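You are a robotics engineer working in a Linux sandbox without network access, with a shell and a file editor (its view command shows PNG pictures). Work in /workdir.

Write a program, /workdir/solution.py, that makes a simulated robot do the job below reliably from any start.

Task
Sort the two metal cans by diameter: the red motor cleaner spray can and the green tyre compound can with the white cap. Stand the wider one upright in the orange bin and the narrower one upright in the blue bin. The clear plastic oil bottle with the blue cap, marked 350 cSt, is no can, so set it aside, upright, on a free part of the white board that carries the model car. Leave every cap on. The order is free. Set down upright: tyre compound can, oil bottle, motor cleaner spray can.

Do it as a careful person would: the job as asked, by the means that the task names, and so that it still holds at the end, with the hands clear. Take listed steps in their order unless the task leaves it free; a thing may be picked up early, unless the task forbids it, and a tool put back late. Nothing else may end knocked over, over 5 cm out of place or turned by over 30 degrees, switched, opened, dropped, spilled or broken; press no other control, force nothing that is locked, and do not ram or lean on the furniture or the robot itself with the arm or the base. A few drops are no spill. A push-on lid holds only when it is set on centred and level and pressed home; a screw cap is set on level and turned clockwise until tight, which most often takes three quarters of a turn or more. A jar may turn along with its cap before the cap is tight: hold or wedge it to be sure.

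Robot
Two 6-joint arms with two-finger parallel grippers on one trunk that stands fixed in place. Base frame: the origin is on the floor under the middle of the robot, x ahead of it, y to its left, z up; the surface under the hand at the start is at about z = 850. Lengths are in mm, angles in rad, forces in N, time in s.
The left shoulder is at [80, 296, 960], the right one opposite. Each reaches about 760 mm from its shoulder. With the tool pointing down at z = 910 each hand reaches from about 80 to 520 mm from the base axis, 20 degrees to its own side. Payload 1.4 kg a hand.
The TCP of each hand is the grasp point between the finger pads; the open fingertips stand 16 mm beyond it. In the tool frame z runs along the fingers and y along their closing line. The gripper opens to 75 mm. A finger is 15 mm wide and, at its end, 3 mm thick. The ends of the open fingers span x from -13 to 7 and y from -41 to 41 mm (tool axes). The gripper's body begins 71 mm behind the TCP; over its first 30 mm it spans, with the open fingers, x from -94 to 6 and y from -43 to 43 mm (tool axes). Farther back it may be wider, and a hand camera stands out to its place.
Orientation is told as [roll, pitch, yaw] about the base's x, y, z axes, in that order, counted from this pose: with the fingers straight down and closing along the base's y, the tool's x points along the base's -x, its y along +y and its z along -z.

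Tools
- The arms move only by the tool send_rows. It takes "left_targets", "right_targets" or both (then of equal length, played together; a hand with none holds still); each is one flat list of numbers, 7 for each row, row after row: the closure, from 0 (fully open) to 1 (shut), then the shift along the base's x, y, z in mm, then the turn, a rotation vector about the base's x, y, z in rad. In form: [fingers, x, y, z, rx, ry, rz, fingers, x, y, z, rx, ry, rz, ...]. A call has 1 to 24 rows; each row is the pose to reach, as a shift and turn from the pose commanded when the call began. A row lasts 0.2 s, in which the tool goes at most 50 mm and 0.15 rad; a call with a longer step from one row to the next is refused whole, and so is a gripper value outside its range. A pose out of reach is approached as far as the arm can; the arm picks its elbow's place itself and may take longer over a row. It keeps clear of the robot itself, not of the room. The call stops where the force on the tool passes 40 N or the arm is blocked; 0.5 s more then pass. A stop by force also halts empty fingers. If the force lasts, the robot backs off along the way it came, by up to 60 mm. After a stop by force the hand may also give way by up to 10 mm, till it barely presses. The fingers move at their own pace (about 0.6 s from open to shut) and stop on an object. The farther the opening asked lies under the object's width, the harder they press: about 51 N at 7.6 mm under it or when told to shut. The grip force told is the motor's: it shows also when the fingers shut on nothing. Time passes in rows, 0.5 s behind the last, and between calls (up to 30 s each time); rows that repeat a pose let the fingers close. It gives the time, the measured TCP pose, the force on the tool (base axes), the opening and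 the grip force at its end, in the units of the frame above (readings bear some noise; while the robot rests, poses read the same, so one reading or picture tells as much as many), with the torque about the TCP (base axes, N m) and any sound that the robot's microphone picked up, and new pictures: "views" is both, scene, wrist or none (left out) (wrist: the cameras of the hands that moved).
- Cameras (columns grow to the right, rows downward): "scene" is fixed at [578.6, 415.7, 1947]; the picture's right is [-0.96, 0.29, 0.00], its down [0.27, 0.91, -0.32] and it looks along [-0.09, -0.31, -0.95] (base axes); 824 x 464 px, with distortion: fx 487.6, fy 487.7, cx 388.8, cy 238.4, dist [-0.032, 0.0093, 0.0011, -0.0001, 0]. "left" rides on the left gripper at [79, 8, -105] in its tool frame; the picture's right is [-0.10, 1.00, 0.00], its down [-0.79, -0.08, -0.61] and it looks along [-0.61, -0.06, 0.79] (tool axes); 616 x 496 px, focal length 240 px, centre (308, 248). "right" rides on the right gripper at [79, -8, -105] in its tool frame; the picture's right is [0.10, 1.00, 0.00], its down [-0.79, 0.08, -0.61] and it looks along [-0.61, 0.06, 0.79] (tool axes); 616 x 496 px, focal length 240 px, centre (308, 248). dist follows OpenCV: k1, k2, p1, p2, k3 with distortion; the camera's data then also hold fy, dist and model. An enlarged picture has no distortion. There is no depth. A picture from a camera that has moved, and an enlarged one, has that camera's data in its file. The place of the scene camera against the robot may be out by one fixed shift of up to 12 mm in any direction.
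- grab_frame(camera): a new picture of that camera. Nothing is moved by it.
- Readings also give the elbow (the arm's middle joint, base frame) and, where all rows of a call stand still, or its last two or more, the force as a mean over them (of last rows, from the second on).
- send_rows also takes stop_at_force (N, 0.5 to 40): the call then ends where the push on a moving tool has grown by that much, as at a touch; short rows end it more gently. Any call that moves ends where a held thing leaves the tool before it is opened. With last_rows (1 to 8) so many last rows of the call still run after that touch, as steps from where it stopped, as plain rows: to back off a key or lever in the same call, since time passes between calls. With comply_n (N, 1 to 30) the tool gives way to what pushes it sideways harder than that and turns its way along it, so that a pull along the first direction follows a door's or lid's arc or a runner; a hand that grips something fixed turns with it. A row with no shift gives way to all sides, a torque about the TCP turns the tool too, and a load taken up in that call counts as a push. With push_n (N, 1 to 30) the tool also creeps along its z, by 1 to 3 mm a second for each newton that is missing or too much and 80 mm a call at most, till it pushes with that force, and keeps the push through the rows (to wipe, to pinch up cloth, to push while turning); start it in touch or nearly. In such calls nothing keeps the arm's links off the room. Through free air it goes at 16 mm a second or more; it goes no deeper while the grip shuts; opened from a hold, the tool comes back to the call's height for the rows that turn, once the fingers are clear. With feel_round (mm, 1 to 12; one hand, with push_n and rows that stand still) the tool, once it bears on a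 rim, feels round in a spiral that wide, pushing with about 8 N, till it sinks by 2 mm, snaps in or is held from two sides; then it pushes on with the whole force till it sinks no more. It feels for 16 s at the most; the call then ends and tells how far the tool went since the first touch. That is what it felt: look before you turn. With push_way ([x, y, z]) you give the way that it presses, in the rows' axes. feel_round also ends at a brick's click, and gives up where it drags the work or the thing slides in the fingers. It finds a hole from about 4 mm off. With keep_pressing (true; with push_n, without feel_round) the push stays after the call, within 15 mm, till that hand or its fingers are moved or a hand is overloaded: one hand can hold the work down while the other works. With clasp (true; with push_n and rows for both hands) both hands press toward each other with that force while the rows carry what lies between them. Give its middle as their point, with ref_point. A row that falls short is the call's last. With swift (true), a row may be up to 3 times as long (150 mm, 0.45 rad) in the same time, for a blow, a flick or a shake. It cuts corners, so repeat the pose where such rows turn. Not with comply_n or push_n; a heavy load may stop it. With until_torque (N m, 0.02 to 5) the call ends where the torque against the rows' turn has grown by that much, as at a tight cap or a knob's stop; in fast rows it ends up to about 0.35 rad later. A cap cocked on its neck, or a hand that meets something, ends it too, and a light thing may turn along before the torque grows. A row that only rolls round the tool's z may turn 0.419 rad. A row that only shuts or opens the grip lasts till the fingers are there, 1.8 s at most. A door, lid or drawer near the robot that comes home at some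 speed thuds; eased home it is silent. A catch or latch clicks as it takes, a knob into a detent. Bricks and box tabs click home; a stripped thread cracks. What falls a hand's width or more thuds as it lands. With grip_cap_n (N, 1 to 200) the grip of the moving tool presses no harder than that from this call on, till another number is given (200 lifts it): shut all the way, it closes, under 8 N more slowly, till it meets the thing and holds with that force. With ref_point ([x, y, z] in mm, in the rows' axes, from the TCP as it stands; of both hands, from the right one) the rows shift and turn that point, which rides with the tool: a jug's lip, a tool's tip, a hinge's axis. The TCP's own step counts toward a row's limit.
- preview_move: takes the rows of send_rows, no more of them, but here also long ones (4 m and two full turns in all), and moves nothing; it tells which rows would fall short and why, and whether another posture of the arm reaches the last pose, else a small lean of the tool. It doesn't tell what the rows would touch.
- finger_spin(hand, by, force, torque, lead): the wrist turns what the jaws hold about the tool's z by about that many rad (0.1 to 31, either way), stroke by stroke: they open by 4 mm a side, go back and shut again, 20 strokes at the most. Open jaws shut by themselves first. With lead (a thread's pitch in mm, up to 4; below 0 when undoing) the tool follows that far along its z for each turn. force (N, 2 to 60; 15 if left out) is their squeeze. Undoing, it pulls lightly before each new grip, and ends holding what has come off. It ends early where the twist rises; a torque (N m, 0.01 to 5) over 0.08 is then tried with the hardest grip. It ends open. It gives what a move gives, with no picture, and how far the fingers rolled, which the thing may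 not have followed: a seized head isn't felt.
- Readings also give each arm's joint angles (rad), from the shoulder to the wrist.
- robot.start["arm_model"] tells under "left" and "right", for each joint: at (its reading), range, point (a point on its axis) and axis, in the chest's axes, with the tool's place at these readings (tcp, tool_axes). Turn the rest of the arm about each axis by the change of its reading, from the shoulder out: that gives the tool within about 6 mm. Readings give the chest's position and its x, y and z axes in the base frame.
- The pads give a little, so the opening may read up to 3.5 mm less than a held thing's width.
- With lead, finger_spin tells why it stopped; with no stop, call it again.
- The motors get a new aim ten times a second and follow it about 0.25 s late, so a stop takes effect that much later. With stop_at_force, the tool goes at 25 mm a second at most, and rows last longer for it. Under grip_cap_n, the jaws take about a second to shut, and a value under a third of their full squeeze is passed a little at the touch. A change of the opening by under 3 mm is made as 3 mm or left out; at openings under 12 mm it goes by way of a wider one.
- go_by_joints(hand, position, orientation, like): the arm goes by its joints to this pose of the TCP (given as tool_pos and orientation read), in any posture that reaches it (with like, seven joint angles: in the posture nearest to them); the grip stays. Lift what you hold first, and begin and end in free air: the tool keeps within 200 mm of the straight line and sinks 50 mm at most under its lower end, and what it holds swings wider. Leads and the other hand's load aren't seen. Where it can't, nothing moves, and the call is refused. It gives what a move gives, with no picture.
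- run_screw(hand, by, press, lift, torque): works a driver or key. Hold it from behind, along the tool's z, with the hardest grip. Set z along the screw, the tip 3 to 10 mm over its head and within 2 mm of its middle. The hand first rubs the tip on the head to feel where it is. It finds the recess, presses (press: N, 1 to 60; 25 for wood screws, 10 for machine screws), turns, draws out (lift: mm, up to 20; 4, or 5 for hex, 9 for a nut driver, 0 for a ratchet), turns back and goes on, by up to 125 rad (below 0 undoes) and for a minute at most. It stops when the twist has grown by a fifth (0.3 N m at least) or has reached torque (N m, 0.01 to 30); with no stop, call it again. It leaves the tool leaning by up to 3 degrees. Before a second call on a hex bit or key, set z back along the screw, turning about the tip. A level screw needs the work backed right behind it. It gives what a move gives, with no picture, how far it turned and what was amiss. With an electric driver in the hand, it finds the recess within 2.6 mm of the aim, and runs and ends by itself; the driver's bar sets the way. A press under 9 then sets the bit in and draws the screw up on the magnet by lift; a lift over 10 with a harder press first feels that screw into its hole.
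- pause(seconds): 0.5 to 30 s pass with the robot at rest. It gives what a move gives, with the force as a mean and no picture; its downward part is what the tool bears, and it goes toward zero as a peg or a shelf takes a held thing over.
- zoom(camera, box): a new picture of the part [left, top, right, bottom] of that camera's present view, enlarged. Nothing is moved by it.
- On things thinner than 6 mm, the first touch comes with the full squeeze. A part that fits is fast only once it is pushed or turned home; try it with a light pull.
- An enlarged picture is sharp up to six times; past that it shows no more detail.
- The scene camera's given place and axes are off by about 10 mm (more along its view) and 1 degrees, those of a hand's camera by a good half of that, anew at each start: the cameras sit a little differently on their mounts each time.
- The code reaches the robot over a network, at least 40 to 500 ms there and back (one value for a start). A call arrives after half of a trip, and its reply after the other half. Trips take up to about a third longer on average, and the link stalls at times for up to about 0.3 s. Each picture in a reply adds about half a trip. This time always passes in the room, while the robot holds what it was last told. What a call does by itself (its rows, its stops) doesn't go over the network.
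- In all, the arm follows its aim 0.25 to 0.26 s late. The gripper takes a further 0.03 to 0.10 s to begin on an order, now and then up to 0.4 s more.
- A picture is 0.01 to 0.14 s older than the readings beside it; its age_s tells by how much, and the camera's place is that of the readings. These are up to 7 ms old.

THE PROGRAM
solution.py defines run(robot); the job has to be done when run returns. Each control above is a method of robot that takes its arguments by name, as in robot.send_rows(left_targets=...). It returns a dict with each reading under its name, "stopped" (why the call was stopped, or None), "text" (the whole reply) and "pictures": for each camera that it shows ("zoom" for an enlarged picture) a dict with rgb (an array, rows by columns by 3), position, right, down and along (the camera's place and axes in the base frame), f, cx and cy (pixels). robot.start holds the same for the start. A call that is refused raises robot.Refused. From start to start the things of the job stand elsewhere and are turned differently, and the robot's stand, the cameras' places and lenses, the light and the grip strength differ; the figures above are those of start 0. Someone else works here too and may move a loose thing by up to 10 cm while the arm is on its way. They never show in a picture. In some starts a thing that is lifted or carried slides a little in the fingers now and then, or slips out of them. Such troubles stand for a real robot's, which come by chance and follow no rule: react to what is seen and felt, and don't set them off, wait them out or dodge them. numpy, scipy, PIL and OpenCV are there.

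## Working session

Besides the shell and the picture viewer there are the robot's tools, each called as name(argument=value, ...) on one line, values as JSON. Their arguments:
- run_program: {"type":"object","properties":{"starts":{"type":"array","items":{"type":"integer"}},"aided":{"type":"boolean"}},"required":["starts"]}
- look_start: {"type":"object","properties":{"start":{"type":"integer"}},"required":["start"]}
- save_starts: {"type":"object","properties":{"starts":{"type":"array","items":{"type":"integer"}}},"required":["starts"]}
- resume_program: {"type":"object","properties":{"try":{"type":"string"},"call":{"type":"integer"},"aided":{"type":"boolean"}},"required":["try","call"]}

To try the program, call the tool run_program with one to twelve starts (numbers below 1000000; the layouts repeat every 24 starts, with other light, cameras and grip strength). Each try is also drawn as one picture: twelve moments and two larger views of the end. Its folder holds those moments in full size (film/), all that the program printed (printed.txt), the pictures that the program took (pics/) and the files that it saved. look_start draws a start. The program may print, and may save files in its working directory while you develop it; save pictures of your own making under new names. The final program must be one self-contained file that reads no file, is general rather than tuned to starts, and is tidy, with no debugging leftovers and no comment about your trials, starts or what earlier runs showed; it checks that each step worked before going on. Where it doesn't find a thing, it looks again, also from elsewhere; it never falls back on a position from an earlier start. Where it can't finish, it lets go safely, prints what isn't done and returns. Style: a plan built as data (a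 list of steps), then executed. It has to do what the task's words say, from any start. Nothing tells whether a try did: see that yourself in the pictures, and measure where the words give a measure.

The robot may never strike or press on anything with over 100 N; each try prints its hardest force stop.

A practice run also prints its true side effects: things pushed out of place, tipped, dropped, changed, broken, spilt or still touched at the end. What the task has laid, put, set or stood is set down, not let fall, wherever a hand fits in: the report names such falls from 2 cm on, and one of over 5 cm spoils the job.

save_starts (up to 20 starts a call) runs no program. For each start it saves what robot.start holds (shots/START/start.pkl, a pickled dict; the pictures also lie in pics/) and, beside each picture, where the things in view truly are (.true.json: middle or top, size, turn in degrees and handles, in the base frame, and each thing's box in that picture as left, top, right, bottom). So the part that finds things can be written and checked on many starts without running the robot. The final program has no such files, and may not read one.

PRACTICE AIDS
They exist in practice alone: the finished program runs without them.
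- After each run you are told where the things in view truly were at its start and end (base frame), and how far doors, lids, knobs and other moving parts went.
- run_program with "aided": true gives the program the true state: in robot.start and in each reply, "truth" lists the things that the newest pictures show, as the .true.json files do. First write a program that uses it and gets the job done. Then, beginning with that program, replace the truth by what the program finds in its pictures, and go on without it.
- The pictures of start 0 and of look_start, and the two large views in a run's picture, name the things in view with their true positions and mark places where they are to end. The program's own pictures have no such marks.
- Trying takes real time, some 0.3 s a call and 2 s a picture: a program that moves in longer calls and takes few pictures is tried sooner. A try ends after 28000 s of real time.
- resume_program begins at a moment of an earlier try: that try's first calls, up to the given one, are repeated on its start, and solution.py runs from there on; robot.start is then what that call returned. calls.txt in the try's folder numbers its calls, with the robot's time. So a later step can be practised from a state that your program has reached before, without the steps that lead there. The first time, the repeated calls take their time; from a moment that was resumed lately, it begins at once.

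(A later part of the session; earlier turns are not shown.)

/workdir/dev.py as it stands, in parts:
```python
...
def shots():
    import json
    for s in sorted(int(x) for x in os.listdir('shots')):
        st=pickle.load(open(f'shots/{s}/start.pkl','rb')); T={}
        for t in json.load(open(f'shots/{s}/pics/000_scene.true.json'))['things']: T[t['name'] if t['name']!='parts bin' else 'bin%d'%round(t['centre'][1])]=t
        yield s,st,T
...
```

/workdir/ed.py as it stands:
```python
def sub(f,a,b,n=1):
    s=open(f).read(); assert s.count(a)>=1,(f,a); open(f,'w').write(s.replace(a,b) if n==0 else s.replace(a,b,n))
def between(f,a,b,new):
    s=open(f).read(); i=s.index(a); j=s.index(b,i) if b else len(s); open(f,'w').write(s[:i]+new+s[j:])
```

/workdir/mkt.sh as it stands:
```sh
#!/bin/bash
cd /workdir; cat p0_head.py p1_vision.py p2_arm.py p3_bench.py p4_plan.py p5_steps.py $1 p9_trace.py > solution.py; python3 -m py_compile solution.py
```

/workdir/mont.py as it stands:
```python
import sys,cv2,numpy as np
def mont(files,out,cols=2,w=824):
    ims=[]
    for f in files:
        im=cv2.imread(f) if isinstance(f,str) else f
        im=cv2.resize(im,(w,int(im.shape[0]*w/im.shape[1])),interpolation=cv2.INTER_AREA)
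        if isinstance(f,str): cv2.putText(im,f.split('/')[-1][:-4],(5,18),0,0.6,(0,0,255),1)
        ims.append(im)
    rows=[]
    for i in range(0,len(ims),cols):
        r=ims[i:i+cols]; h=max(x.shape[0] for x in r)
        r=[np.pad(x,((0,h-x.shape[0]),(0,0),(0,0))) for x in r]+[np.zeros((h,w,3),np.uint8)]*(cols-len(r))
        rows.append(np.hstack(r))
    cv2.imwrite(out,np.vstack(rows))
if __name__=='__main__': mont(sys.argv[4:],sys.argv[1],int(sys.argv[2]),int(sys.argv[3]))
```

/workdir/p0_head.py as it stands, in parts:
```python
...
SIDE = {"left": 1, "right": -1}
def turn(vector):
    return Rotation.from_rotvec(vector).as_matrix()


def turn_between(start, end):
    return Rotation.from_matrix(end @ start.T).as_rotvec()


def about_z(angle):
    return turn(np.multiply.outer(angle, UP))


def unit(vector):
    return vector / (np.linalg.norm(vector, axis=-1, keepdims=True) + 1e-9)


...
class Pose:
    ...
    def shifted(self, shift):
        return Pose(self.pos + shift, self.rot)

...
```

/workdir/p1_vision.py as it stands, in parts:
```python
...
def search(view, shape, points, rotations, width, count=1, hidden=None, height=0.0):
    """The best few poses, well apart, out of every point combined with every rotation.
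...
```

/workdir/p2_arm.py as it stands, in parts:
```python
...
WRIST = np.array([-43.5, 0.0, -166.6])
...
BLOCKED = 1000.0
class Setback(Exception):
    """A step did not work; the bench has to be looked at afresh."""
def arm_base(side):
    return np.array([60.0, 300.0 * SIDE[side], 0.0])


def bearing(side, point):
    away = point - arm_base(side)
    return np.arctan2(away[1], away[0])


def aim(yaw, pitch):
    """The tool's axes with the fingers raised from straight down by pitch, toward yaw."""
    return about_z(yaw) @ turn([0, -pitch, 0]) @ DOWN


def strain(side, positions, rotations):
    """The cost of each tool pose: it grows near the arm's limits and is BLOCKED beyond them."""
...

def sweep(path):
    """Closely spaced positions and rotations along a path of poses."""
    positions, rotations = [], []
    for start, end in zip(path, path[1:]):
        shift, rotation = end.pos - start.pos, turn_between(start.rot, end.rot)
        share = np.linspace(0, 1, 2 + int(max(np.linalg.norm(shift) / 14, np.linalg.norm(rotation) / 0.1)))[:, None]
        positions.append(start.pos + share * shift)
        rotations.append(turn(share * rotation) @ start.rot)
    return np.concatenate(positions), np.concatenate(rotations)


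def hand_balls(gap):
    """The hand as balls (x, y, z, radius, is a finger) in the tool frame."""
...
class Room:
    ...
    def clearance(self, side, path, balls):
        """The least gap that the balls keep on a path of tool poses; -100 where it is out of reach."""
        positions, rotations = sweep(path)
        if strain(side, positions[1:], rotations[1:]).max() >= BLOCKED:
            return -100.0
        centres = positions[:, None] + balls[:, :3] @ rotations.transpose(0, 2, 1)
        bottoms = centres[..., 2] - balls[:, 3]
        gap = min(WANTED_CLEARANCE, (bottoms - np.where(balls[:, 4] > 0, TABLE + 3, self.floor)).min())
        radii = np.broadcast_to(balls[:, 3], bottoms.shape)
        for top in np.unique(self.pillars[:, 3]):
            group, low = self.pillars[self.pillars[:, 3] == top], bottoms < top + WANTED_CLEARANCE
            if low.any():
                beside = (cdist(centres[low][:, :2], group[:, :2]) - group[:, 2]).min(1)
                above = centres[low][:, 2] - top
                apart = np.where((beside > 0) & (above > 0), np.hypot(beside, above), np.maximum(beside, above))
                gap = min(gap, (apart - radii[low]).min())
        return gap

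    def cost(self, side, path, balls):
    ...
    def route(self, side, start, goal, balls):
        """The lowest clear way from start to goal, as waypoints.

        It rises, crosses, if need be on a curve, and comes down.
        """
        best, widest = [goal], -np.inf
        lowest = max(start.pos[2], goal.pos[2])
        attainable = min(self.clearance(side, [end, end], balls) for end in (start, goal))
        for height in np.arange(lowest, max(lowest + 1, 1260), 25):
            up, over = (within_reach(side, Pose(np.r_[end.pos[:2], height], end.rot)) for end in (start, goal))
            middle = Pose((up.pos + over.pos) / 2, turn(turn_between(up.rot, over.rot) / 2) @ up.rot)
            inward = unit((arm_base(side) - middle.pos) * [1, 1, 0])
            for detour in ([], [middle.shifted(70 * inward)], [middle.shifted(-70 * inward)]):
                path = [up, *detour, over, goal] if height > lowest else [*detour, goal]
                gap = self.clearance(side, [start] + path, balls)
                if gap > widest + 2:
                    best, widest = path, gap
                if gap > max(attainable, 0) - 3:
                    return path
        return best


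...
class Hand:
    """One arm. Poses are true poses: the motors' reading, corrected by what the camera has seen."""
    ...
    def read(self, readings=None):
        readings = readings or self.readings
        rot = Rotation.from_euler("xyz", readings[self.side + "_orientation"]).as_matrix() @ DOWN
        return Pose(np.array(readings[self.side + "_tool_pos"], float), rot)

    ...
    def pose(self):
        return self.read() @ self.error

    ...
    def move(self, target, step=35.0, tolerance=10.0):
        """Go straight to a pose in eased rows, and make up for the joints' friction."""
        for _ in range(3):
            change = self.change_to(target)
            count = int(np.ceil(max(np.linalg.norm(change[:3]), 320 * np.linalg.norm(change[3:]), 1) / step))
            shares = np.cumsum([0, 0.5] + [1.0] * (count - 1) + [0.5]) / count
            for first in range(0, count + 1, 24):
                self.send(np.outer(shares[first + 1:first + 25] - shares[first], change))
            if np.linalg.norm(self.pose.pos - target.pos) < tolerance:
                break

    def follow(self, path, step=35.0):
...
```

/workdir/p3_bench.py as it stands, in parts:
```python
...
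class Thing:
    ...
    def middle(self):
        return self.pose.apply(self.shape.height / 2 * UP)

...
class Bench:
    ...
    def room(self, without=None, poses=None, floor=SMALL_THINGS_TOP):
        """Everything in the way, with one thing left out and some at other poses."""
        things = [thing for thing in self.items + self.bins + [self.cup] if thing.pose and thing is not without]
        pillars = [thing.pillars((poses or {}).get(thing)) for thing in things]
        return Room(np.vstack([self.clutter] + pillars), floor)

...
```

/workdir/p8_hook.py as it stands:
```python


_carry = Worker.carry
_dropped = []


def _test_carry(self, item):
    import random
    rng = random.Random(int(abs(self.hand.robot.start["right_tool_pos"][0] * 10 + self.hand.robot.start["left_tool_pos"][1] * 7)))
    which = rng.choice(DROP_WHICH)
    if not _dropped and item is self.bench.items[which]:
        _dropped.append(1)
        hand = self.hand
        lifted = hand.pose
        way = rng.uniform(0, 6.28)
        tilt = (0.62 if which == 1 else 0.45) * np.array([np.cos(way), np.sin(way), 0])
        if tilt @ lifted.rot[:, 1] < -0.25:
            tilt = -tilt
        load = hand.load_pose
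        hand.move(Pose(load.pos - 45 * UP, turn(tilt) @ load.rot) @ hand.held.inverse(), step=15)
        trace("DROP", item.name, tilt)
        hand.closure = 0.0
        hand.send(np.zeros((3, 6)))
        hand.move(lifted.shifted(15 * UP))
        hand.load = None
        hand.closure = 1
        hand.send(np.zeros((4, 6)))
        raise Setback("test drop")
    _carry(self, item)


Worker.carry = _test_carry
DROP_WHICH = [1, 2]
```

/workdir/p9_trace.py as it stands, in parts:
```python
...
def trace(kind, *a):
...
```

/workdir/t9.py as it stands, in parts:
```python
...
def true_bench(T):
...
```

run_program(starts=[0,13,16,2], aided=true)

```text
start 0: the program ran to its end; ended at 330 s after 269 calls; force stops 0; side effects: none; picture: runs/018_start0/film.png
truly, at the start (base frame, mm): tyre compound can middle [527.0, -30.0, 897.0], turned -90.0 degrees; parts bin middle [376.0, -71.0, 875.0], turned 170.0 degrees; damper oil bottle middle [482.0, 118.0, 905.0], turned -22.0 degrees; set-up board middle [808.0, 150.0, 860.0], turned -90.0 degrees; motor cleaner can middle [436.0, 276.0, 939.0], turned 75.0 degrees; parts bin middle [412.0, 442.0, 875.0], turned 19.0 degrees; spray button middle [436.0, 276.0, 1037.0], slid to -0.0 (shut 0.0, open 3.0); oil bottle cap middle [482.0, 118.0, 955.0], turned -22.0 degrees; dusting brush middle [638.0, -344.0, 858.0], turned -20.0 degrees; spur gear middle [660.0, -204.0, 859.0], turned -90.0 degrees; parts tray middle [660.0, -180.0, 863.0], turned -90.0 degrees; dauber cap middle [526.0, -30.0, 907.0], turned -90.0 degrees; spur gear middle [660.0, -154.0, 859.0], turned -90.0 degrees; rear axle middle [649.0, 142.0, 904.0], turned to 0.0 degrees (shut 0.0, open 360.0); wheel hub middle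 [649.0, 104.0, 904.0], turned to 0.0 degrees (shut 0.0, open 360.0); sponge middle [750.0, -450.0, 869.0]
truly, at the end (base frame, mm): tyre compound can middle [380.0, -70.0, 899.0], turned -110.0 degrees; parts bin middle [377.0, -70.0, 875.0], turned 170.0 degrees; damper oil bottle middle [642.0, 262.0, 922.0], turned 176.0 degrees; set-up board middle [808.0, 150.0, 860.0], turned -90.0 degrees; motor cleaner can middle [418.0, 445.0, 943.0], turned 94.0 degrees; parts bin middle [416.0, 444.0, 875.0], turned 19.0 degrees; spray button middle [418.0, 445.0, 1041.0], slid to -0.0 (shut 0.0, open 3.0)
truly, parts that move: spray button slides from 0 (shut) to 3 (open) mm: -0 at the start, -0 to -0 on the way, -0 at the end; rear axle turns from 0 (shut) to 360 (open) degrees: 0 at the start, 0 to 0 on the way, 0 at the end; wheel hub turns from 0 (shut) to 360 (open) degrees: 0 at the start, 0 to 0 on the way, 0 at the end; tyres drawer slides from 0 (shut) to 380 (open) mm: 0 at the start, 0 to 0 on the way, 0 at the end; pinion gear turns from 0 (shut) to 360 (open) degrees: -0 at the start, -0 to -0 on the way, -0 at the end; lap timer reset key slides from 0 (shut) to 1 (open) mm: -0 at the start, -0 to -0 on the way, -0 at the end
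Setback: test drop.
Done: the motor cleaner spray can (67 mm across) stands in its place, the orange bin.
Done: the tyre compound can (52 mm across) stands in its place, the blue bin.
Done: the oil bottle (39 mm across) stands in its place, the white board.

start 13: the program ran to its end; ended at 660 s after 536 calls; force stops 0; side effects: oil tipped; picture: runs/018_start13/film.png
truly, at the start (base frame, mm): tyre compound can middle [527.0, -80.0, 897.0], turned -90.0 degrees; parts bin middle [405.0, -169.0, 875.0], turned -163.0 degrees; damper oil bottle middle [458.0, 21.0, 905.0], turned 113.0 degrees; set-up board middle [808.0, 100.0, 860.0], turned -90.0 degrees; motor cleaner can middle [509.0, 158.0, 939.0], turned 13.0 degrees; parts bin middle [444.0, 315.0, 875.0], turned 109.0 degrees; measuring cup middle [380.0, 120.0, 879.0], turned -90.0 degrees; spray button middle [509.0, 158.0, 1037.0], slid to -0.0 (shut 0.0, open 3.0); dauber cap middle [526.0, -80.0, 907.0], turned -90.0 degrees; oil bottle cap middle [458.0, 21.0, 955.0], turned 113.0 degrees; tools drawer middle [481.0, -500.0, 652.0], slid to 0.0 (shut 0.0, open 380.0); spur gear middle [660.0, -254.0, 859.0], turned -90.0 degrees; dusting brush middle [638.0, -394.0, 858.0], turned -20.0 degrees; parts tray middle [660.0, -230.0, 863.0], turned -90.0 degrees; spur gear middle [660.0, -204.0, 859.0], turned -90.0 degrees; rear axle middle [649.0, 92.0, 904.0], turned to 0.0 degrees (shut 0.0, open 360.0)
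truly, at the end (base frame, mm): tyre compound can middle [410.0, -167.0, 899.0], turned -89.0 degrees; parts bin middle [408.0, -168.0, 875.0], turned -163.0 degrees; damper oil bottle middle [388.0, 27.0, 869.0], turned 135.0 degrees; set-up board middle [808.0, 100.0, 860.0], turned -90.0 degrees; motor cleaner can middle [447.0, 317.0, 943.0], turned 44.0 degrees; parts bin middle [447.0, 315.0, 875.0], turned 109.0 degrees; spray button middle [447.0, 317.0, 1041.0], slid to -0.0 (shut 0.0, open 3.0)
truly, parts that move: spray button slides from 0 (shut) to 3 (open) mm: -0 at the start, -0 to -0 on the way, -0 at the end; tools drawer slides from 0 (shut) to 380 (open) mm: 0 at the start, 0 to 0 on the way, 0 at the end; rear axle turns from 0 (shut) to 360 (open) degrees: 0 at the start, 0 to 0 on the way, 0 at the end; wheel hub turns from 0 (shut) to 360 (open) degrees: 0 at the start, 0 to 0 on the way, 0 at the end; pinion gear turns from 0 (shut) to 360 (open) degrees: -0 at the start, -0 to -0 on the way, -0 at the end
Setback: the tyre compound can slipped out of the hand.
Setback: test drop.
Setback: the oil bottle is not where it was.
Setback: the oil bottle is not where it was.
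Setback: the oil bottle is not where it was.
Setback: the oil bottle is not where it was.
Setback: the oil bottle is not where it was.
Setback: the oil bottle is not where it was.
Setback: the oil bottle is not where it was.
Done: the motor cleaner spray can (66 mm across) stands in its place, the orange bin.
Done: the tyre compound can (54 mm across) stands in its place, the blue bin.
NOT done: the oil bottle does not stand in its place.

start 16: the program ran to its end; ended at 466 s after 414 calls; force stops 0; side effects: oil tipped; picture: runs/018_start16/film.png
truly, at the start (base frame, mm): tyre compound can middle [527.0, -280.0, 897.0], turned -90.0 degrees; parts bin middle [344.0, -276.0, 875.0], turned -49.0 degrees; damper oil bottle middle [413.0, -142.0, 905.0], turned 2.0 degrees; set-up board middle [808.0, -100.0, 860.0], turned -90.0 degrees; motor cleaner can middle [494.0, 2.0, 939.0], turned -169.0 degrees; parts bin middle [380.0, 142.0, 875.0], turned 154.0 degrees; battery pack middle [650.0, 320.0, 862.0], turned -83.0 degrees; battery pack middle [718.0, 275.0, 862.0], turned -86.0 degrees; lap timer start key middle [658.0, 503.0, 866.0], slid to -0.0 (shut 0.0, open 1.0); pocket lap timer middle [670.0, 490.0, 859.0], turned -90.0 degrees; tools drawer middle [481.0, -700.0, 652.0], slid to 0.0 (shut 0.0, open 380.0); cleaning swab middle [715.0, 152.0, 855.0], turned -22.0 degrees; dusting brush middle [638.0, -594.0, 858.0], turned -20.0 degrees; measuring cup middle [380.0, -80.0, 879.0], turned -90.0 degrees; battery pack middle [785.0, 270.0, 862.0], turned -93.0 degrees; dauber cap middle [526.0, -280.0, 907.0], turned -90.0 degrees
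truly, at the end (base frame, mm): tyre compound can middle [346.0, -277.0, 899.0], turned -130.0 degrees; parts bin middle [345.0, -276.0, 875.0], turned -49.0 degrees; damper oil bottle middle [438.0, -209.0, 869.0], turned 24.0 degrees; set-up board middle [808.0, -100.0, 860.0], turned -90.0 degrees; motor cleaner can middle [385.0, 140.0, 943.0], turned -157.0 degrees; parts bin middle [382.0, 141.0, 875.0], turned 153.0 degrees; dauber cap middle [346.0, -277.0, 909.0], turned -130.0 degrees
truly, parts that move: lap timer start key slides from 0 (shut) to 1 (open) mm: -0 at the start, -0 to -0 on the way, -0 at the end; tools drawer slides from 0 (shut) to 380 (open) mm: 0 at the start, 0 to 0 on the way, 0 at the end; rear axle turns from 0 (shut) to 360 (open) degrees: 0 at the start, 0 to 0 on the way, 0 at the end; wheel hub turns from 0 (shut) to 360 (open) degrees: 0 at the start, 0 to 0 on the way, 0 at the end; pinion gear turns from 0 (shut) to 360 (open) degrees: -0 at the start, -0 to -0 on the way, -0 at the end; spray button slides from 0 (shut) to 3 (open) mm: -0 at the start, -0 to -0 on the way, -0 at the end
Setback: test drop.
Setback: the oil bottle slipped out of the hand.
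Setback: there is no clear way to take the oil bottle.
Setback: there is no clear way to take the oil bottle.
Setback: there is no clear way to take the oil bottle.
Setback: there is no clear way to take the oil bottle.
Setback: there is no clear way to take the oil bottle.
Setback: there is no clear way to take the oil bottle.
Done: the motor cleaner spray can (66 mm across) stands in its place, the orange bin.
Done: the tyre compound can (54 mm across) stands in its place, the blue bin.
NOT done: the oil bottle does not stand in its place.

start 2: the program ran to its end; ended at 450 s after 341 calls; force stops 0; side effects: none; picture: runs/018_start2/film.png
truly, at the start (base frame, mm): tyre compound can middle [527.0, -80.0, 897.0], turned -90.0 degrees; parts bin middle [345.0, -77.0, 875.0], turned 155.0 degrees; damper oil bottle middle [527.0, 60.0, 905.0], turned 129.0 degrees; set-up board middle [808.0, 100.0, 860.0], turned -90.0 degrees; motor cleaner can middle [516.0, 145.0, 939.0], turned 8.0 degrees; parts bin middle [350.0, 278.0, 875.0], turned 164.0 degrees; measuring cup middle [380.0, 120.0, 879.0], turned -90.0 degrees; spray button middle [516.0, 145.0, 1037.0], slid to -0.0 (shut 0.0, open 3.0); cleaning swab middle [715.0, 352.0, 855.0], turned -22.0 degrees; dauber cap middle [526.0, -80.0, 907.0], turned -90.0 degrees; oil bottle cap middle [527.0, 60.0, 955.0], turned 129.0 degrees; rear axle middle [649.0, 92.0, 904.0], turned to 0.0 degrees (shut 0.0, open 360.0); battery pack middle [650.0, 520.0, 862.0], turned -83.0 degrees; spur gear middle [660.0, -254.0, 859.0], turned -90.0 degrees; dusting brush middle [638.0, -394.0, 858.0], turned -20.0 degrees; parts tray middle [660.0, -230.0, 863.0], turned -90.0 degrees
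truly, at the end (base frame, mm): tyre compound can middle [332.0, -72.0, 899.0], turned -120.0 degrees; parts bin middle [329.0, -69.0, 875.0], turned 167.0 degrees; damper oil bottle middle [650.0, 205.0, 922.0], turned 152.0 degrees; set-up board middle [808.0, 100.0, 860.0], turned -90.0 degrees; motor cleaner can middle [353.0, 278.0, 943.0], turned 32.0 degrees; parts bin middle [350.0, 278.0, 875.0], turned 164.0 degrees; spray button middle [353.0, 278.0, 1041.0], slid to -0.0 (shut 0.0, open 3.0)
truly, parts that move: spray button slides from 0 (shut) to 3 (open) mm: -0 at the start, -0 to -0 on the way, -0 at the end; rear axle turns from 0 (shut) to 360 (open) degrees: 0 at the start, 0 to 0 on the way, 0 at the end; wheel hub turns from 0 (shut) to 360 (open) degrees: 0 at the start, 0 to 0 on the way, 0 at the end; pinion gear turns from 0 (shut) to 360 (open) degrees: -0 at the start, -0 to -0 on the way, -0 at the end; tools drawer slides from 0 (shut) to 380 (open) mm: 0 at the start, 0 to 0 on the way, 0 at the end
Setback: the tyre compound can slipped out of the hand.
Setback: test drop.
Done: the motor cleaner spray can (66 mm across) stands in its place, the orange bin.
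Done: the tyre compound can (54 mm across) stands in its place, the blue bin.
Done: the oil bottle (38 mm across) stands in its place, the white board.
```

```bash
cd /workdir && python3 story.py 018_start13 oil | tail -22; python3 story.py 018_start16 oil; grep -n "inspect oil" runs/018_start13/trace.txt | tail -10 | cut -c1-120; for s in 13 2; do grep -B12 -m1 "SETBACK the tyre" runs/018_start$s/trace.txt | cut -c1-150 | grep -E "^(step|truth|send|move)"; done
```

```text
== 018_start13
   !lipped out of the hand
move left pitch 0.7 grasp [456.2 19. 904. ] swing 0.23 target [641.9 200.3 867. ] cost 27.8 white board 898.0
   s34:11:0.77 s35:2:0.79 s36:2:0.8 s37:0:0.8 s38:0:0.76 T[456,23,916]/2 T[458,22,927]/1 T[460,20,992]/0 L39:0,-0,1,-0,0,0:0.62 T[475,23,943]/26 T[482,18,948]/24 T[529,19,870]/88 !test drop
move left pitch 0.63 grasp [536.8 17.1 873.6] swing 0.47 target [310. -18.2 868.5] cost 394.4 None 855.0
   s40:6:0.49 s41:4:0.49 s42:4:0.5 s43:5:0.37 s44:2:0.1 s45:2:0.1 T[527,21,885]/89 T[529,19,893]/88 T[513,30,931]/89 T[384,35,960]/84 T[383,35,949]/84 T[388,27,920]/85 T[388,27,872]/85
move left pitch 0.12 grasp [394.1 33. 873.5] swing -1.69 target [390. -18.2 868.5] cost 335.1 None 855.0
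   s46:28:0.0 !le is not where it was
move left pitch 0.13 grasp [393.9 33. 873.7] swing -1.69 target [390. -18.2 868.5] cost 335.0 None 855.0
   s47:85:0.0 !le is not where it was
move left pitch 0.13 grasp [394. 32.9 873.9] swing -1.68 target [390. -18.2 868.5] cost 334.7 None 855.0
   s48:85:0.0 !le is not where it was
move left pitch 0.01 grasp [394.1 32.9 874.2] swing 1.46 target [437.2 174. 868.5] cost 342.8 None 855.0
   s49:85:0.0 !le is not where it was
move left pitch 0.0 grasp [394.1 32.8 874.5] swing 1.46 target [437.2 174. 868.5] cost 342.4 None 855.0
   s50:85:0.0 !le is not where it was
move left pitch 0.0 grasp [394.2 32.7 874.8] swing -1.68 target [437.2 174. 868.5] cost 341.9 None 855.0
   s51:85:0.0 !le is not where it was
move left pitch 0.01 grasp [394.2 32.7 875.1] swing -1.68 target [437.2 174. 868.5] cost 341.7 None 855.0
   s52:85:0.0 !le is not where it was
== 018_start16
   T[483,-105,869]/90 !test drop
move right pitch 0.33 grasp [488.1 -93.6 873.5] swing 0.49 target [ 476.6 -247.9 868.5] cost 385.3 None 855.0
   s37:4:0.73 s38:5:0.73 s39:4:0.69 s40:1:0.65 s41:1:0.56 T[479,-106,887]/91 T[466,-112,928]/92 L42:-0,-0,-0,0,-0,0:0.45 T[450,-197,943]/90 T[460,-197,925]/91 T[460,-197,912]/91 L43:-1,1,-1,0,0,0:0.4 T[461,-197,869]/91 L44:-0,-0,0,0,0,-0:0.4
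move right pitch 0.27 grasp [ 450.8 -187. 873.5] swing -1.46 target [ 472.2 -130.6 868.5] cost 334.3 None 855.0
   s45:25:0.7 s46:2:0.69 s47:2:0.67 s48:2:0.63 s49:1:0.6 T[451,-202,881]/90 T[458,-200,893]/91 T[438,-209,869]/90 !lipped out of the hand !to take the oil bottle !to take the oil bottle !to take the oil bottle !to take the oil bottle !to take the oil bottle !to take the oil bottle
625:inspect oil bottle [348.92 -12.7  872.89] [ 0.71  0.71 -0.04] 0.8
626:inspect oil bottle [443.55  50.17 849.99] [0. 0. 1.] 0.47
627:inspect oil bottle [442.96  49.17 849.99] [0. 0. 1.] 0.58
628:inspect oil bottle [409.46  24.19 850.  ] [-0. -0.  1.] 0.3
629:inspect oil bottle [ 455.38 -128.48  850.  ] [-0.  0.  1.] 0.35
630:inspect oil bottle [348.49 -11.99 868.78] [ 0.71  0.7  -0.  ] 0.8
631:inspect oil bottle [348.57 -12.14 868.84] [ 0.71  0.7  -0.  ] 0.8
632:inspect oil bottle [465.04 107.82 868.58] [-0.73 -0.68 -0.  ] 0.43
633:inspect oil bottle [362.95   4.48 861.91] [0.68 0.49 0.54] 0.41
634:inspect oil bottle [376.68  48.93 862.06] [0.57 0.01 0.82] 0.3
send r 134.0 [519.1 -82.2 886.1] F [-9.9, -4.3, -1.2] gap 74.9 0.1 
send r 135.7 [522.4 -81.1 885.1] F [-6.0, -2.3, -1.5] gap 74.9 0.0 
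send r 138.0 [523.1 -79.7 885.9] F [-4.3, -1.1, 0.4] gap 51.2 60.3 
step lift tyre compound can
truth ('tyre comp', [525.0, -79.0, 912.0], -91.0, 3)
send r 139.5 [521.4 -80.4 901.8] F [-3.4, -2.4, -3.2] gap 51.2 59.6 
truth ('tyre comp', [515.0, -90.0, 895.0], -88.0, 0)
send r 142.0 [511.6 -84.9 969.7] F [0.3, -0.6, 0.0] gap 0.0 31.7 stopped in row 5 (right hand): the held thing left the tool; the commanded pose is no
send r 126.1 [520.3 -80.4 884.8] F [-3.9, -1.0, 0.1] gap 75.0 0.2 
send r 127.7 [524.9 -77.6 887. ] F [-8.2, -3.3, -0.4] gap 75.0 0.1 
send r 129.8 [525.7 -78.7 887.2] F [-4.3, -1.3, 1.0] gap 51.0 50.2 
step lift tyre compound can
truth ('tyre comp', [525.0, -81.0, 913.0], -90.0, 2)
send r 131.2 [523.1 -80.2 903.8] F [-7.3, -2.3, -2.5] gap 51.0 50.4 
truth ('tyre comp', [522.0, -94.0, 895.0], -76.0, 0)
send r 133.7 [512.5 -85.3 968.7] F [-0.4, -0.1, -0.9] gap 0.0 29.5 stopped in row 5 (right hand): the held thing left the tool; the commanded pose is 
```

```bash
cd /workdir && python3 mont.py v/a.png 3 530 runs/018_start13/fit046* runs/018_start13/fit047* runs/018_start13/fit050* runs/018_start16/fit049* $(ls runs/018_start16/film/*.png | tail -1) $(ls runs/018_start13/film/*.png | tail -1); grep -B8 -A1 -E "^sight (46|50)" runs/018_start13/trace.txt | cut -c1-190;  grep -A12 -E "^sight 49" runs/018_start16/trace.txt | cut -c1-190
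```

```text
move left pitch 0.12 grasp [394.1  33.  873.5] swing -1.69 target [390.  -18.2 868.5] cost 335.1 None 855.0
route [ 406.   44. 1003.]
send l 369.5 [ 262.2  221.7 1011.1] F [-1.3, 1.3, -0.2] gap 63.0 0.1 
send l 370.4 [ 263.9  222.  1010. ] F [-2.0, 2.9, -1.0] gap 63.0 0.1 
send l 371.5 [ 267.5  220.4 1007.3] F [-1.3, 1.7, -2.5] gap 63.0 0.0 
send l 372.4 [ 268.9  219.7 1006.2] F [-1.9, 1.4, -2.0] gap 63.0 0.1 
send l 373.5 [ 272.1  218.1 1005.2] F [-0.6, 1.7, -2.5] gap 63.0 0.1 
send l 374.4 [ 274.3  216.6 1003.9] F [-1.8, 1.6, -2.1] gap 63.0 0.1 
sight 46 oil bottle off 28 [27.8  7.8 15.3] [ 0.2 -3.7  1.6] score 0.0 err [16.3 15.4 15.4] [-2.1  2.3  7. ]
SETBACK the oil bottle is not where it was
--
spots [[641.0, -7.0], [642.0, 200.0], [632.0, 14.0], [665.0, -7.0]]
step approach oil bottle
move left pitch 0.0 grasp [394.1  32.8 874.5] swing 1.46 target [437.2 174.  868.5] cost 342.4 None 855.0
route [ 394.   32. 1004.]
send l 548.6 [ 214.5  437.3 1106.1] F [-1.7, 2.7, 0.9] gap 63.0 0.1 
send l 549.5 [ 214.5  435.8 1105.6] F [-1.1, 1.2, -0.2] gap 63.0 0.0 
send l 550.4 [ 214.5  435.8 1104.8] F [-0.4, 1.1, 2.8] gap 63.0 0.1 
send l 551.3 [ 215.5  435.1 1104.2] F [0.8, 1.8, 1.8] gap 63.0 0.1 
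sight 50 oil bottle off 85 [-60. -60. -16.] [0. 0. 0.] score 0.0 err [-35.7 -68.   42.9] [-0.2  0.4  3.9]
SETBACK the oil bottle is not where it was
sight 49 oil bottle off 1 [0.6 0.9 0.4] [-0.6 -0.4  0.1] score 0.6 err [ 4.7 -0.4 -1. ] [ 0.4 -0.5 -0.6]
miss 0 [-1.57  0.47 -2.11]
send r 313.0 [ 451.1 -187.9  874.9] F [0.0, -0.3, 1.4] gap 35.1 60.0 
step lift oil bottle
truth ('damper oi', [451.0, -202.0, 881.0], -157.0, 90)
send r 314.5 [ 445.6 -189.5  887.9] F [-1.0, 0.6, -2.1] gap 35.1 60.6 
truth ('damper oi', [458.0, -200.0, 893.0], -157.0, 91)
send r 315.8 [ 453.1 -188.1  900.2] F [5.1, 2.4, -0.4] gap 35.1 60.0 
truth ('damper oi', [438.0, -209.0, 869.0], 24.0, 90)
send r 317.6 [ 452.8 -188.1  942.6] F [0.4, -0.3, -0.7] gap 0.0 45.6 stopped in row 4 (right hand): the held thing left the tool; the commanded pose is now the measured one
SETBACK the oil bottle slipped out of the hand
step put_back
send r 319.3 [ 452.8 -188.   942.6] F [-0.1, 0.4, -1.2] gap 25.0 0.1 
```

View /workdir/v/a.png

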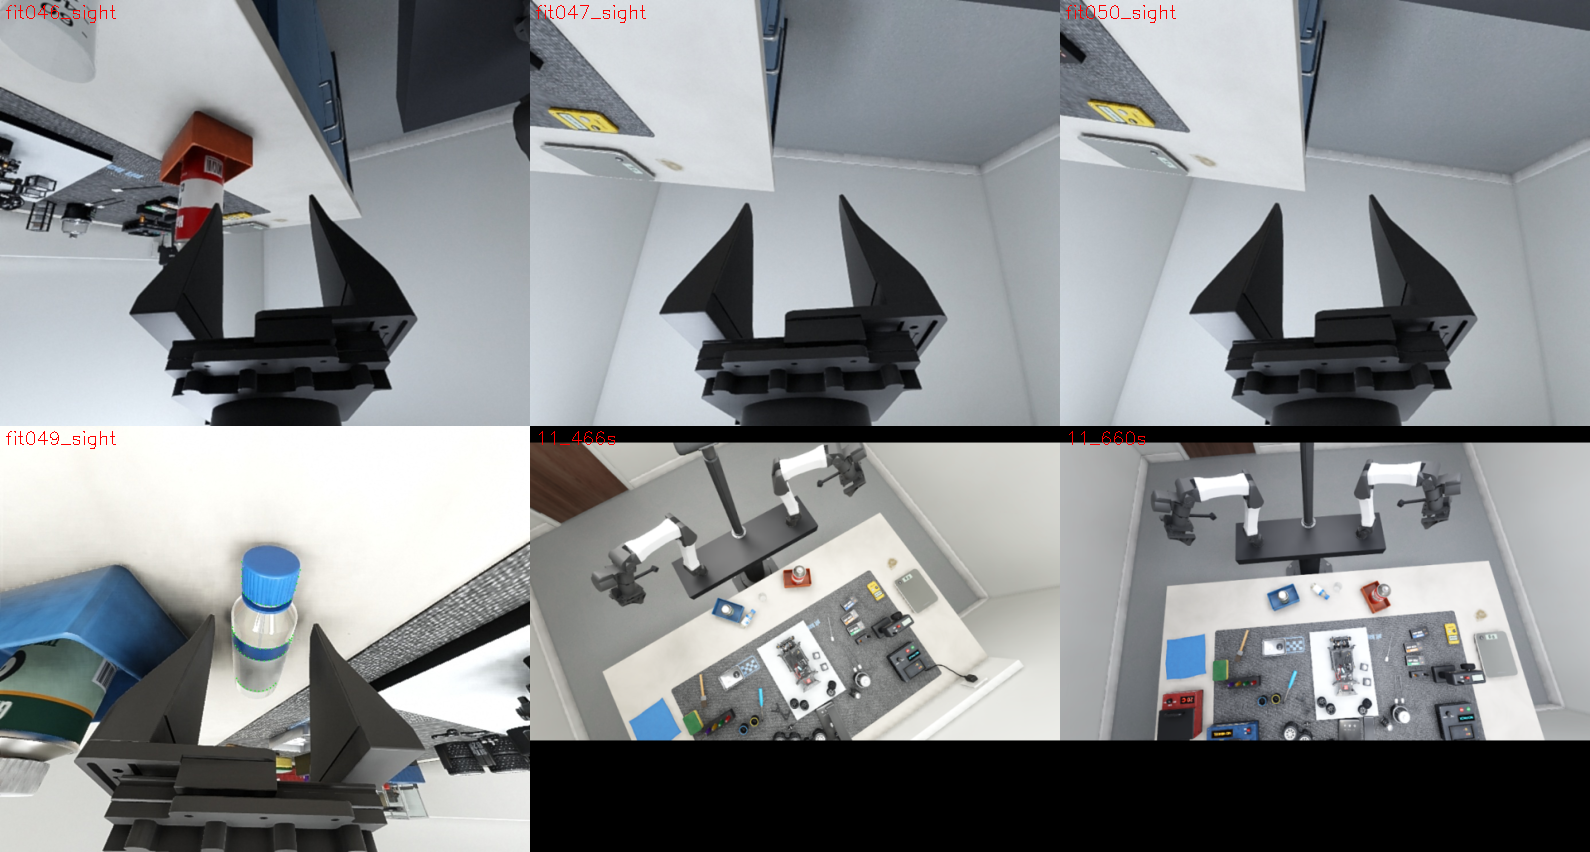

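```bash
cd /workdir && cat t17.py; grep -E "^inspect|^cup" runs/018_start16/trace.txt | tail -22 | awk '$NF>0.55' | cut -c1-120; tail -1 runs/018_start16/truth.jsonl | cut -c1-900
```

```text
from t9 import *
import sys, multiprocessing as mp
S={s:T for s,st,T in shots() if s<=23}
def case(k):
    rng=np.random.default_rng(k); s=sorted(S)[k%len(S)]; b=true_bench(S[s]); it=b.items[[1,2,1,2,0][k%5]]
    o=it.pose.pos.copy()
    for other in b.items:
        if other is not it: other.pose=Pose(b.board_spots[0] if other is b.bottle else other.goal.pose.pos+3*UP)
    room=b.room(without=it)
    for _ in range(200):
        a=rng.uniform(0,2*np.pi); d=np.array([np.cos(a),np.sin(a),0]); rot=about_z(a+rng.normal()*0.5)@LYING
        mid=o+d*(it.shape.height/2+rng.uniform(0,40)); mid[2]=850+it.shape.radius
        it.pose=Pose(mid-it.shape.height/2*rot[:,2],rot); P=it.pillars()
        if (cdist(P[:,:2],room.pillars[:,:2])-room.pillars[:,2]).min()>it.shape.radius+1 and P[:,0].max()<598-it.shape.radius*0.5: break
    else: return None
    t0=time.process_time(); out=[]; desc='%d s%d %s mid %s yaw %.0f'%(k,s,it.name[:4],mid[:2].round(),np.degrees(np.arctan2(rot[1,2],rot[0,2])))
    for n in range(4):
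        m=plan_move(b,it)
        if m is None: out.append('NONE'); break
        it.pose=m.target; out.append('%s p%.2f c%.0f %s'%(m.side[0],angle_between(m.grasp.axis,-UP),m.cost,'GOAL' if m.goal else 'up' if it.standing else 'lay'))
        if m.goal: break
    return desc+' %.0fs '%(time.process_time()-t0)+' | '.join(out)
if __name__=='__main__':
    ks=[int(x) for x in sys.argv[2:]] or range(int(sys.argv[1]))
    with mp.Pool(2) as p: R=[r for r in p.map(case,ks,1) if r]
    open('t17.out','w').write('\n'.join(R))
    bad=[r for r in R if 'GOAL' not in r]
    print(len(R),'bad',len(bad),'lay',sum('lay' in r for r in R),'time max',max(int(r.split('s ')[-2].split()[-1]) if 0 else int(__import__('re').search(r' (\d+)s ',r)[1]) for r in R)); print('\n'.join(bad[:25]))
inspect orange bin [381.3  143.   849.73] [-0. -0.  1.] 0.79
inspect blue bin [ 344.24 -273.85  850.02] [-0.  0.  1.] 0.84
cup [380.64 -77.94 850.  ] 0.58
inspect white board [808.21 -97.4  849.34] [0. 0. 1.] 0.7
inspect motor cleaner spray can [384.58 141.2  853.1 ] [-0.    0.01  1.  ] 0.82
inspect oil bottle [ 458.17 -254.47  869.24] [-0.41  0.91 -0.01] 0.79
inspect oil bottle [ 457.93 -254.51  868.6 ] [-0.41  0.91 -0.  ] 0.79
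inspect oil bottle [ 458.18 -254.54  868.59] [-0.41  0.91 -0.  ] 0.79
inspect orange bin [381.32 143.   849.73] [-0. -0.  1.] 0.79
inspect blue bin [ 344.28 -273.83  850.02] [-0.  0.  1.] 0.84
cup [380.64 -77.94 850.  ] 0.57
[414, [{"name": "tyre compound can", "centre": [346.0, -277.0, 899.0], "size": [52.0, 52.0, 90.0], "yaw": -130.0, "tilt": 0, "foot_top_z": [854.0, 944.0]}, {"name": "parts bin", "centre": [345.0, -276.0, 875.0], "size": [95.0, 150.0, 50.0], "yaw": -49.0, "tilt": 0, "foot_top_z": [850.0, 900.0]}, {"name": "damper oil bottle", "centre": [438.0, -209.0, 869.0], "size": [37.0, 37.0, 110.0], "yaw": 24.0, "tilt": 90, "foot_top_z": [845.0, 892.0]}, {"name": "set-up board", "centre": [808.0, -100.0, 860.0], "size": [295.0, 419.0, 14.0], "yaw": -90.0, "tilt": 0, "foot_top_z": [853.0, 867.0]}, {"name": "motor cleaner can", "centre": [385.0, 140.0, 943.0], "size": [66.0, 66.0, 178.0], "yaw": -157.0, "tilt": 0, "foot_top_z": [854.0, 1032.0]}, {"name": "parts bin", "centre": [382.0, 141.0, 875.0], "size": [95.0, 150.0, 50.0], "yaw": 153.0, "tilt": 0, "foot_top_z": [850.0, 900.0]}]]
```

```bash
cd /workdir && cat > slips.py <<'E'
import sys,glob,re
import numpy as np
n={}
for d in sorted(glob.glob('runs/01[2-9]_start*')+glob.glob('runs/0[2-9]*_start*')):
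    try: L=open(d+'/trace.txt').read().split('\n')
    except: continue
    out=[]; key=None
    for l in L:
        if l.startswith('move'): mv=(float(l.split()[3]),float(re.search(r'grasp \[(.*?)\]',l)[1].split()[2])-850)
        if l.startswith('step lift'): key=l.split()[2]; n[key]=n.get(key,0)+1; step='lift'
        if l.startswith('step carry'): step='carry'
        if l.startswith('step set_down'): key=None
        if key and l.startswith('load'):
            v=np.array(re.findall(r'\[(.*?)\]',l)[0].split(),float)
            if np.linalg.norm(v)>7: out.append('%s:%s slid %.0f (p%.1f h%.0f)'%(key,step,np.linalg.norm(v),*mv))
        if key and 'slipped' in l: out.append('%s:%s OUT (p%.1f h%.0f)'%(key,step,*mv))
    if out: print(d[5:],'; '.join(out))
print(n)
E
python3 slips.py
```

```text
012_start12 oil:lift slid 12 (p0.8 h64)
012_start13 motor:lift OUT (p0.7 h122)
013_start1 oil:lift slid 14 (p0.8 h64); oil:carry slid 9 (p0.8 h64)
013_start12 tyre:lift OUT (p0.7 h54)
014_start13 oil:lift slid 23 (p0.8 h64)
014_start16 motor:carry slid 7 (p0.7 h122)
015_start14 motor:lift slid 32 (p0.7 h122); oil:lift slid 45 (p0.8 h64); oil:lift slid 25 (p0.8 h64)
015_start2 motor:lift slid 23 (p0.7 h122)
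015_start20 tyre:lift OUT (p0.7 h54); tyre:lift slid 14 (p0.9 h32); tyre:carry slid 20 (p0.9 h32)
015_start23 motor:lift slid 14 (p0.7 h122); oil:lift slid 18 (p0.8 h64)
015_start8 motor:lift slid 19 (p0.7 h122)
016_start13 tyre:lift OUT (p0.6 h54)
016_start16 oil:lift slid 12 (p0.8 h64)
016_start2 oil:lift slid 15 (p0.8 h64); motor:carry slid 88 (p0.1 h84)
016_start6 tyre:lift OUT (p0.6 h54)
017_start0 oil:lift slid 18 (p0.5 h26)
017_start16 oil:lift slid 13 (p0.8 h54); oil:lift slid 48 (p0.3 h24)
017_start2 motor:lift slid 22 (p0.7 h122); oil:lift slid 8 (p0.7 h54)
017_start4 oil:lift slid 33 (p0.7 h54); oil:carry slid 8 (p0.7 h54)
017_start6 motor:lift slid 22 (p0.7 h122); tyre:lift slid 27 (p0.5 h36); oil:lift slid 57 (p0.7 h54)
018_start13 tyre:lift OUT (p0.5 h36)
018_start16 oil:lift slid 16 (p0.8 h54); oil:lift OUT (p0.3 h24)
018_start2 motor:lift slid 19 (p0.7 h122); tyre:lift OUT (p0.5 h36)
{'motor': 47, 'oil': 59, 'tyre': 51}
```

```bash
cd /workdir && cat > /tmp/e1.py <<'E'
from ed import *
sub('p2_arm.py','''            middle = Pose((up.pos + over.pos) / 2, turn(turn_between(up.rot, over.rot) / 2) @ up.rot)
''','''            middle = halfway(side, up, over)
''')
sub('p2_arm.py','for detour in ([], [middle.shifted(70 * inward)], [middle.shifted(-70 * inward)]):','for detour in ([], [middle], [middle.shifted(70 * inward)], [middle.shifted(-70 * inward)]):')
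sub('p2_arm.py','''def sweep(path):''','''def halfway(side, start, end):
    """The pose midway between two, with the wrist turned half of its own way."""
    first, last = (about_z(-bearing(side, pose.pos)) @ pose.rot for pose in (start, end))
    position = (start.pos + end.pos) / 2
    return Pose(position, about_z(bearing(side, position)) @ turn(turn_between(first, last) / 2) @ first)


def sweep(path):''')
sub('p2_arm.py','''            if np.linalg.norm(self.pose.pos - target.pos) < tolerance:
                break
''','''            miss = np.linalg.norm(self.pose.pos - target.pos)
            if miss < tolerance:
                return
        if miss > 50:
            raise Setback(f"the {self.side} hand fell {miss:.0f} mm short")
''')
E
PYTHONPATH=. python3 /tmp/e1.py; ./mkt.sh p8_hook.py; grep -n "touch\|step \|SETB" runs/018_start13/trace.txt | sed -n 60,75p; grep -c . runs/018_start13/calls.txt; python3 - <<'E'
import re,glob
import numpy as np
# largest misses at the ends of routes
w=[]
for f in glob.glob('/workdir/runs/01[4-8]_start*/trace.txt'):
    L=open(f).read().split('\n'); goal=None; last=None
    for l in L:
        if l.startswith('send'): last=np.array(re.search(r'\[(.*?)\]',l)[1].split(),float)
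        elif l.startswith('truth'): pass
        else:
            if goal is not None and last is not None: w.append((round(np.linalg.norm(goal-last)),f[14:-10],goal)); goal=None
            if l.startswith('route'): goal=np.array(re.findall(r'\[(.*?)\]',l)[-1].split(),float); last=None
print(sorted(w,key=lambda x:-x[0])[:14],len(w))
E
```

```text
393:step survey
411:step approach oil bottle
419:SETBACK the oil bottle is not where it was
420:step put_back
421:step withdraw
428:step retire
431:step survey
449:step approach oil bottle
457:SETBACK the oil bottle is not where it was
458:step put_back
459:step withdraw
466:step retire
469:step survey
487:step approach oil bottle
495:SETBACK the oil bottle is not where it was
496:step put_back
536
[(486, '017_start0', array([ 170.,  540., 1130.])), (452, '018_start13', array([ 406.,   45., 1003.])), (452, '018_start13', array([ 394.,   32., 1004.])), (451, '018_start13', array([ 394.,   33., 1005.])), (451, '018_start13', array([ 395.,   33., 1005.])), (450, '018_start13', array([ 406.,   45., 1003.])), (450, '018_start13', array([ 393.,   32., 1004.])), (447, '017_start0', array([ 170., -540., 1130.])), (421, '015_start20', array([ 170., -540., 1130.])), (405, '016_start16', array([ 170., -540., 1130.])), (401, '016_start16', array([ 170., -540., 1130.])), (400, '016_start16', array([ 170., -540., 1130.])), (399, '016_start16', array([ 170., -540., 1130.])), (398, '016_start16', array([ 170., -540., 1130.]))] 514
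```

```bash
cd /workdir && cat > misses.py <<'E'
import re,glob,sys
import numpy as np
w=[]
for f in sorted(glob.glob('/workdir/runs/%s_start*/trace.txt'%sys.argv[1])):
    L=open(f).read().split('\n'); goal=None; last=None
    for i,l in enumerate(L):
        if l.startswith('send'): last=np.array(re.search(r'\[(.*?)\]',l)[1].split(),float)
        elif l.startswith('truth'): pass
        else:
            if goal is not None and last is not None and np.linalg.norm(goal-last)>20: w.append((round(np.linalg.norm(goal-last)),f[14:-10],i))
            goal=None
            if l.startswith('route'): goal=np.array(re.findall(r'\[(.*?)\]',l)[-1].split(),float); last=None
print(w)
E
python3 misses.py '01[4-8]'; grep -n -A7 "route.*540" runs/015_start20/trace.txt | cut -c1-140 | sed -n 20,70p | grep -v inspect
```

```text
[(29, '015_start14', 139), (41, '015_start20', 290), (421, '015_start20', 323), (373, '016_start16', 230), (400, '016_start16', 260), (398, '016_start16', 286), (401, '016_start16', 312), (405, '016_start16', 338), (399, '016_start16', 364), (98, '016_start2', 373), (43, '016_start2', 407), (25, '017_start0', 328), (486, '017_start0', 351), (44, '017_start0', 428), (447, '017_start0', 446), (27, '017_start16', 278), (29, '017_start16', 322), (39, '017_start16', 353), (285, '017_start16', 371), (32, '017_start16', 441), (24, '017_start16', 470), (42, '017_start16', 541), (178, '017_start16', 558), (42, '018_start0', 288), (278, '018_start0', 307), (27, '018_start13', 334), (350, '018_start13', 350), (217, '018_start13', 378), (450, '018_start13', 417), (452, '018_start13', 455), (450, '018_start13', 493), (452, '018_start13', 531), (451, '018_start13', 569), (451, '018_start13', 607), (29, '018_start16', 282), (45, '018_start2', 353), (290, '018_start2', 369)]
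--
142:route [ 170. -540. 1130.]
143-send r 141.1 [ 167.2 -537.3 1135. ] F [-0.9, 1.7, -3.8] gap 25.0 0.1 
144-step survey
--
209:route [ 512.  223. 1155.] [ 170.  540. 1155.] [ 170.  540. 1130.]
210-send l 209.9 [ 508.8  223.3 1157.4] F [-4.3, -1.0, -4.6] gap 51.0 0.0 
211-send l 213.8 [ 168.7  537.3 1152.6] F [0.6, -1.6, -3.8] gap 51.0 0.0 
212-send l 215.1 [ 170.8  543.1 1132. ] F [1.0, 2.7, 3.8] gap 51.0 0.0 
213-step survey
--
238:route [ 170. -540. 1130.]
239-send r 246.6 [ 172.8 -536.  1127.5] F [-1.5, 1.0, -3.6] gap 74.9 0.1 
240-send r 247.6 [ 168.2 -542.2 1130.7] F [-1.8, 2.8, -6.0] gap 74.9 0.0 
241-step survey
--
317:route [ 170. -540. 1130.]
318-send r 320.5 [ 391.4 -188.1 1039.2] F [2.6, 3.0, 2.1] gap 65.8 0.1 
319-send r 321.6 [ 390.1 -188.6 1039.1] F [3.0, 2.7, 0.4] gap 65.8 0.1 
320-send r 322.8 [ 387.2 -190.8 1038.9] F [2.4, 2.0, 0.3] gap 65.8 0.1 
321-send r 323.8 [ 387.  -190.7 1038.8] F [2.5, 2.5, 0.3] gap 65.8 0.2 
322-send r 324.9 [ 386.4 -190.3 1039.4] F [3.4, 0.8, 1.9] gap 65.8 0.0 
323-send r 326.0 [ 386.  -190.6 1039.8] F [3.2, 2.5, 1.2] gap 65.8 0.0 
324-step survey
--
393:route [ 170. -540. 1130.]
394-send r 394.3 [ 172.  -540.3 1133.8] F [-1.0, 3.0, -4.3] gap 65.5 0.1 
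395-step survey
```

```bash
cd /workdir && cat > /tmp/e1.py <<'E'
from ed import *
sub('p2_arm.py','''on a path of tool poses; -100 where it is out of reach."""''','''on a path of tool poses; negative where it leaves the arm's reach."""''')
sub('p2_arm.py','''        if strain(side, positions[1:], rotations[1:]).max() >= BLOCKED:
            return -100.0
''','''        beyond = np.count_nonzero(strain(side, positions[1:], rotations[1:]) >= BLOCKED)
        if beyond > 3:
            return -200.0
''')
sub('p2_arm.py','''                gap = min(gap, (apart - radii[low]).min())
        return gap
''','''                gap = min(gap, (apart - radii[low]).min())
        return gap - 30 * beyond
''')
E
PYTHONPATH=. python3 /tmp/e1.py; ./mkt.sh p8_hook.py; cat > t23.py <<'E'
from t9 import *
S={s:T for s,st,T in shots() if s<=23}
b=true_bench(S[13]); room=b.room(); rng=np.random.default_rng(0); bad=0;n=0
for k in range(150):
    side=['left','right'][k%2]; rest=Hand(None,side,{}).rest
    p=np.array([rng.uniform(330,520),rng.uniform(-50,400)*SIDE[side],rng.uniform(970,1010)])
    g=Pose(p,about_z(bearing(side,p))@aim(0,rng.uniform(0,.4))@about_z(rng.choice([-1,1])*rng.uniform(1.4,2.05)))
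    if room.clearance(side,[g,g],hand_balls(60))<0: continue
    for a,c in ((g,rest),(rest,g)):
        path=room.route(side,a,c,hand_balls(60)); gap=room.clearance(side,[a]+path,hand_balls(60)); n+=1
        if gap<0: bad+=1; print(side,p,round(gap),len(path))
print(n,bad)
E
time python3 t23.py
```

```text
left [ 358.6  152.7 1001.9] -200 1
left [ 358.6  152.7 1001.9] -200 1
right [367.7   9.2 993.2] -200 1
right [367.7   9.2 993.2] -200 1
left [ 357.6  132.9 1006.4] -200 1
left [ 357.6  132.9 1006.4] -200 1
right [424.3 -23.6 996.9] -200 1
right [424.3 -23.6 996.9] -200 1
right [392.3 -28.9 997. ] -200 1
right [392.3 -28.9 997. ] -200 1
left [378.7 -17.3 970.7] -65 2
left [378.7 -17.3 970.7] -65 2
right [ 350.4 -153.4  985.8] -200 1
right [ 350.4 -153.4  985.8] -200 1
right [ 337.7  -37.3 1007.8] -200 1
right [ 337.7  -37.3 1007.8] -200 1
right [402.4 -59.6 981.8] -35 2
right [402.4 -59.6 981.8] -35 2
right [447.1 -72.  985.4] -200 1
right [447.1 -72.  985.4] -200 1
left [ 408.9   32.2 1001.3] -200 1
left [ 408.9   32.2 1001.3] -200 1
left [490.6  95.1 976.2] -4 2
left [490.6  95.1 976.2] -4 2
214 24
real	0m4.032s
user	0m3.890s
sys	0m0.230s
```

```bash
cd /workdir && cat >> t23.py <<'E'
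        if gap<0 and a is g and bad<8:
            m=halfway(side,a,c); P,R=sweep([a,m,c]); wr=P+R@WRIST-arm_base(side); out=unit(wr*[1,1,0]); ac=np.stack([-out[:,1],out[:,0],out[:,2]],-1)
            print(' roll',np.round(np.arctan2((R[...,0]*ac).sum(-1),(R[...,1]*ac).sum(-1)),2)[::3].tolist(),'\n blocked',np.flatnonzero(strain(side,P,R)>=BLOCKED),len(P))
E
python3 - <<'E'
s=open('/workdir/t23.py').read().replace("print(n,bad)\n",""); open('/workdir/t23.py','w').write(s+"print(n,bad)\n")
E
python3 t23.py | head -24
```

```text
left [ 358.6  152.7 1001.9] -200 1
 roll [1.53, 1.34, 1.18, 1.03, 0.91, 0.82, 0.78, 0.67, 0.57, 0.46, 0.33, 0.18, 0.0] 
 blocked [] 37
left [ 358.6  152.7 1001.9] -200 1
right [367.7   9.2 993.2] -200 1
 roll [-1.73, -1.57, -1.41, -1.26, -1.13, -1.01, -0.92, -0.87, -0.82, -0.71, -0.63, -0.56, -0.47, -0.35, -0.19, -0.0] 
 blocked [] 46
right [367.7   9.2 993.2] -200 1
left [ 357.6  132.9 1006.4] -200 1
 roll [1.54, 1.36, 1.19, 1.04, 0.92, 0.84, 0.8, 0.69, 0.59, 0.48, 0.35, 0.19, 0.0] 
 blocked [] 37
left [ 357.6  132.9 1006.4] -200 1
right [424.3 -23.6 996.9] -200 1
 roll [1.76, 1.68, 1.6, 1.5, 1.39, 1.26, 1.12, 0.94, 0.85, 0.74, 0.61, 0.47, 0.32, 0.19, 0.08, -0.0] 
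 blocked [] 46
right [424.3 -23.6 996.9] -200 1
right [392.3 -28.9 997. ] -200 1
right [392.3 -28.9 997. ] -200 1
left [378.7 -17.3 970.7] -65 2
left [378.7 -17.3 970.7] -65 2
right [ 350.4 -153.4  985.8] -200 1
right [ 350.4 -153.4  985.8] -200 1
right [ 337.7  -37.3 1007.8] -200 1
right [ 337.7  -37.3 1007.8] -200 1
```

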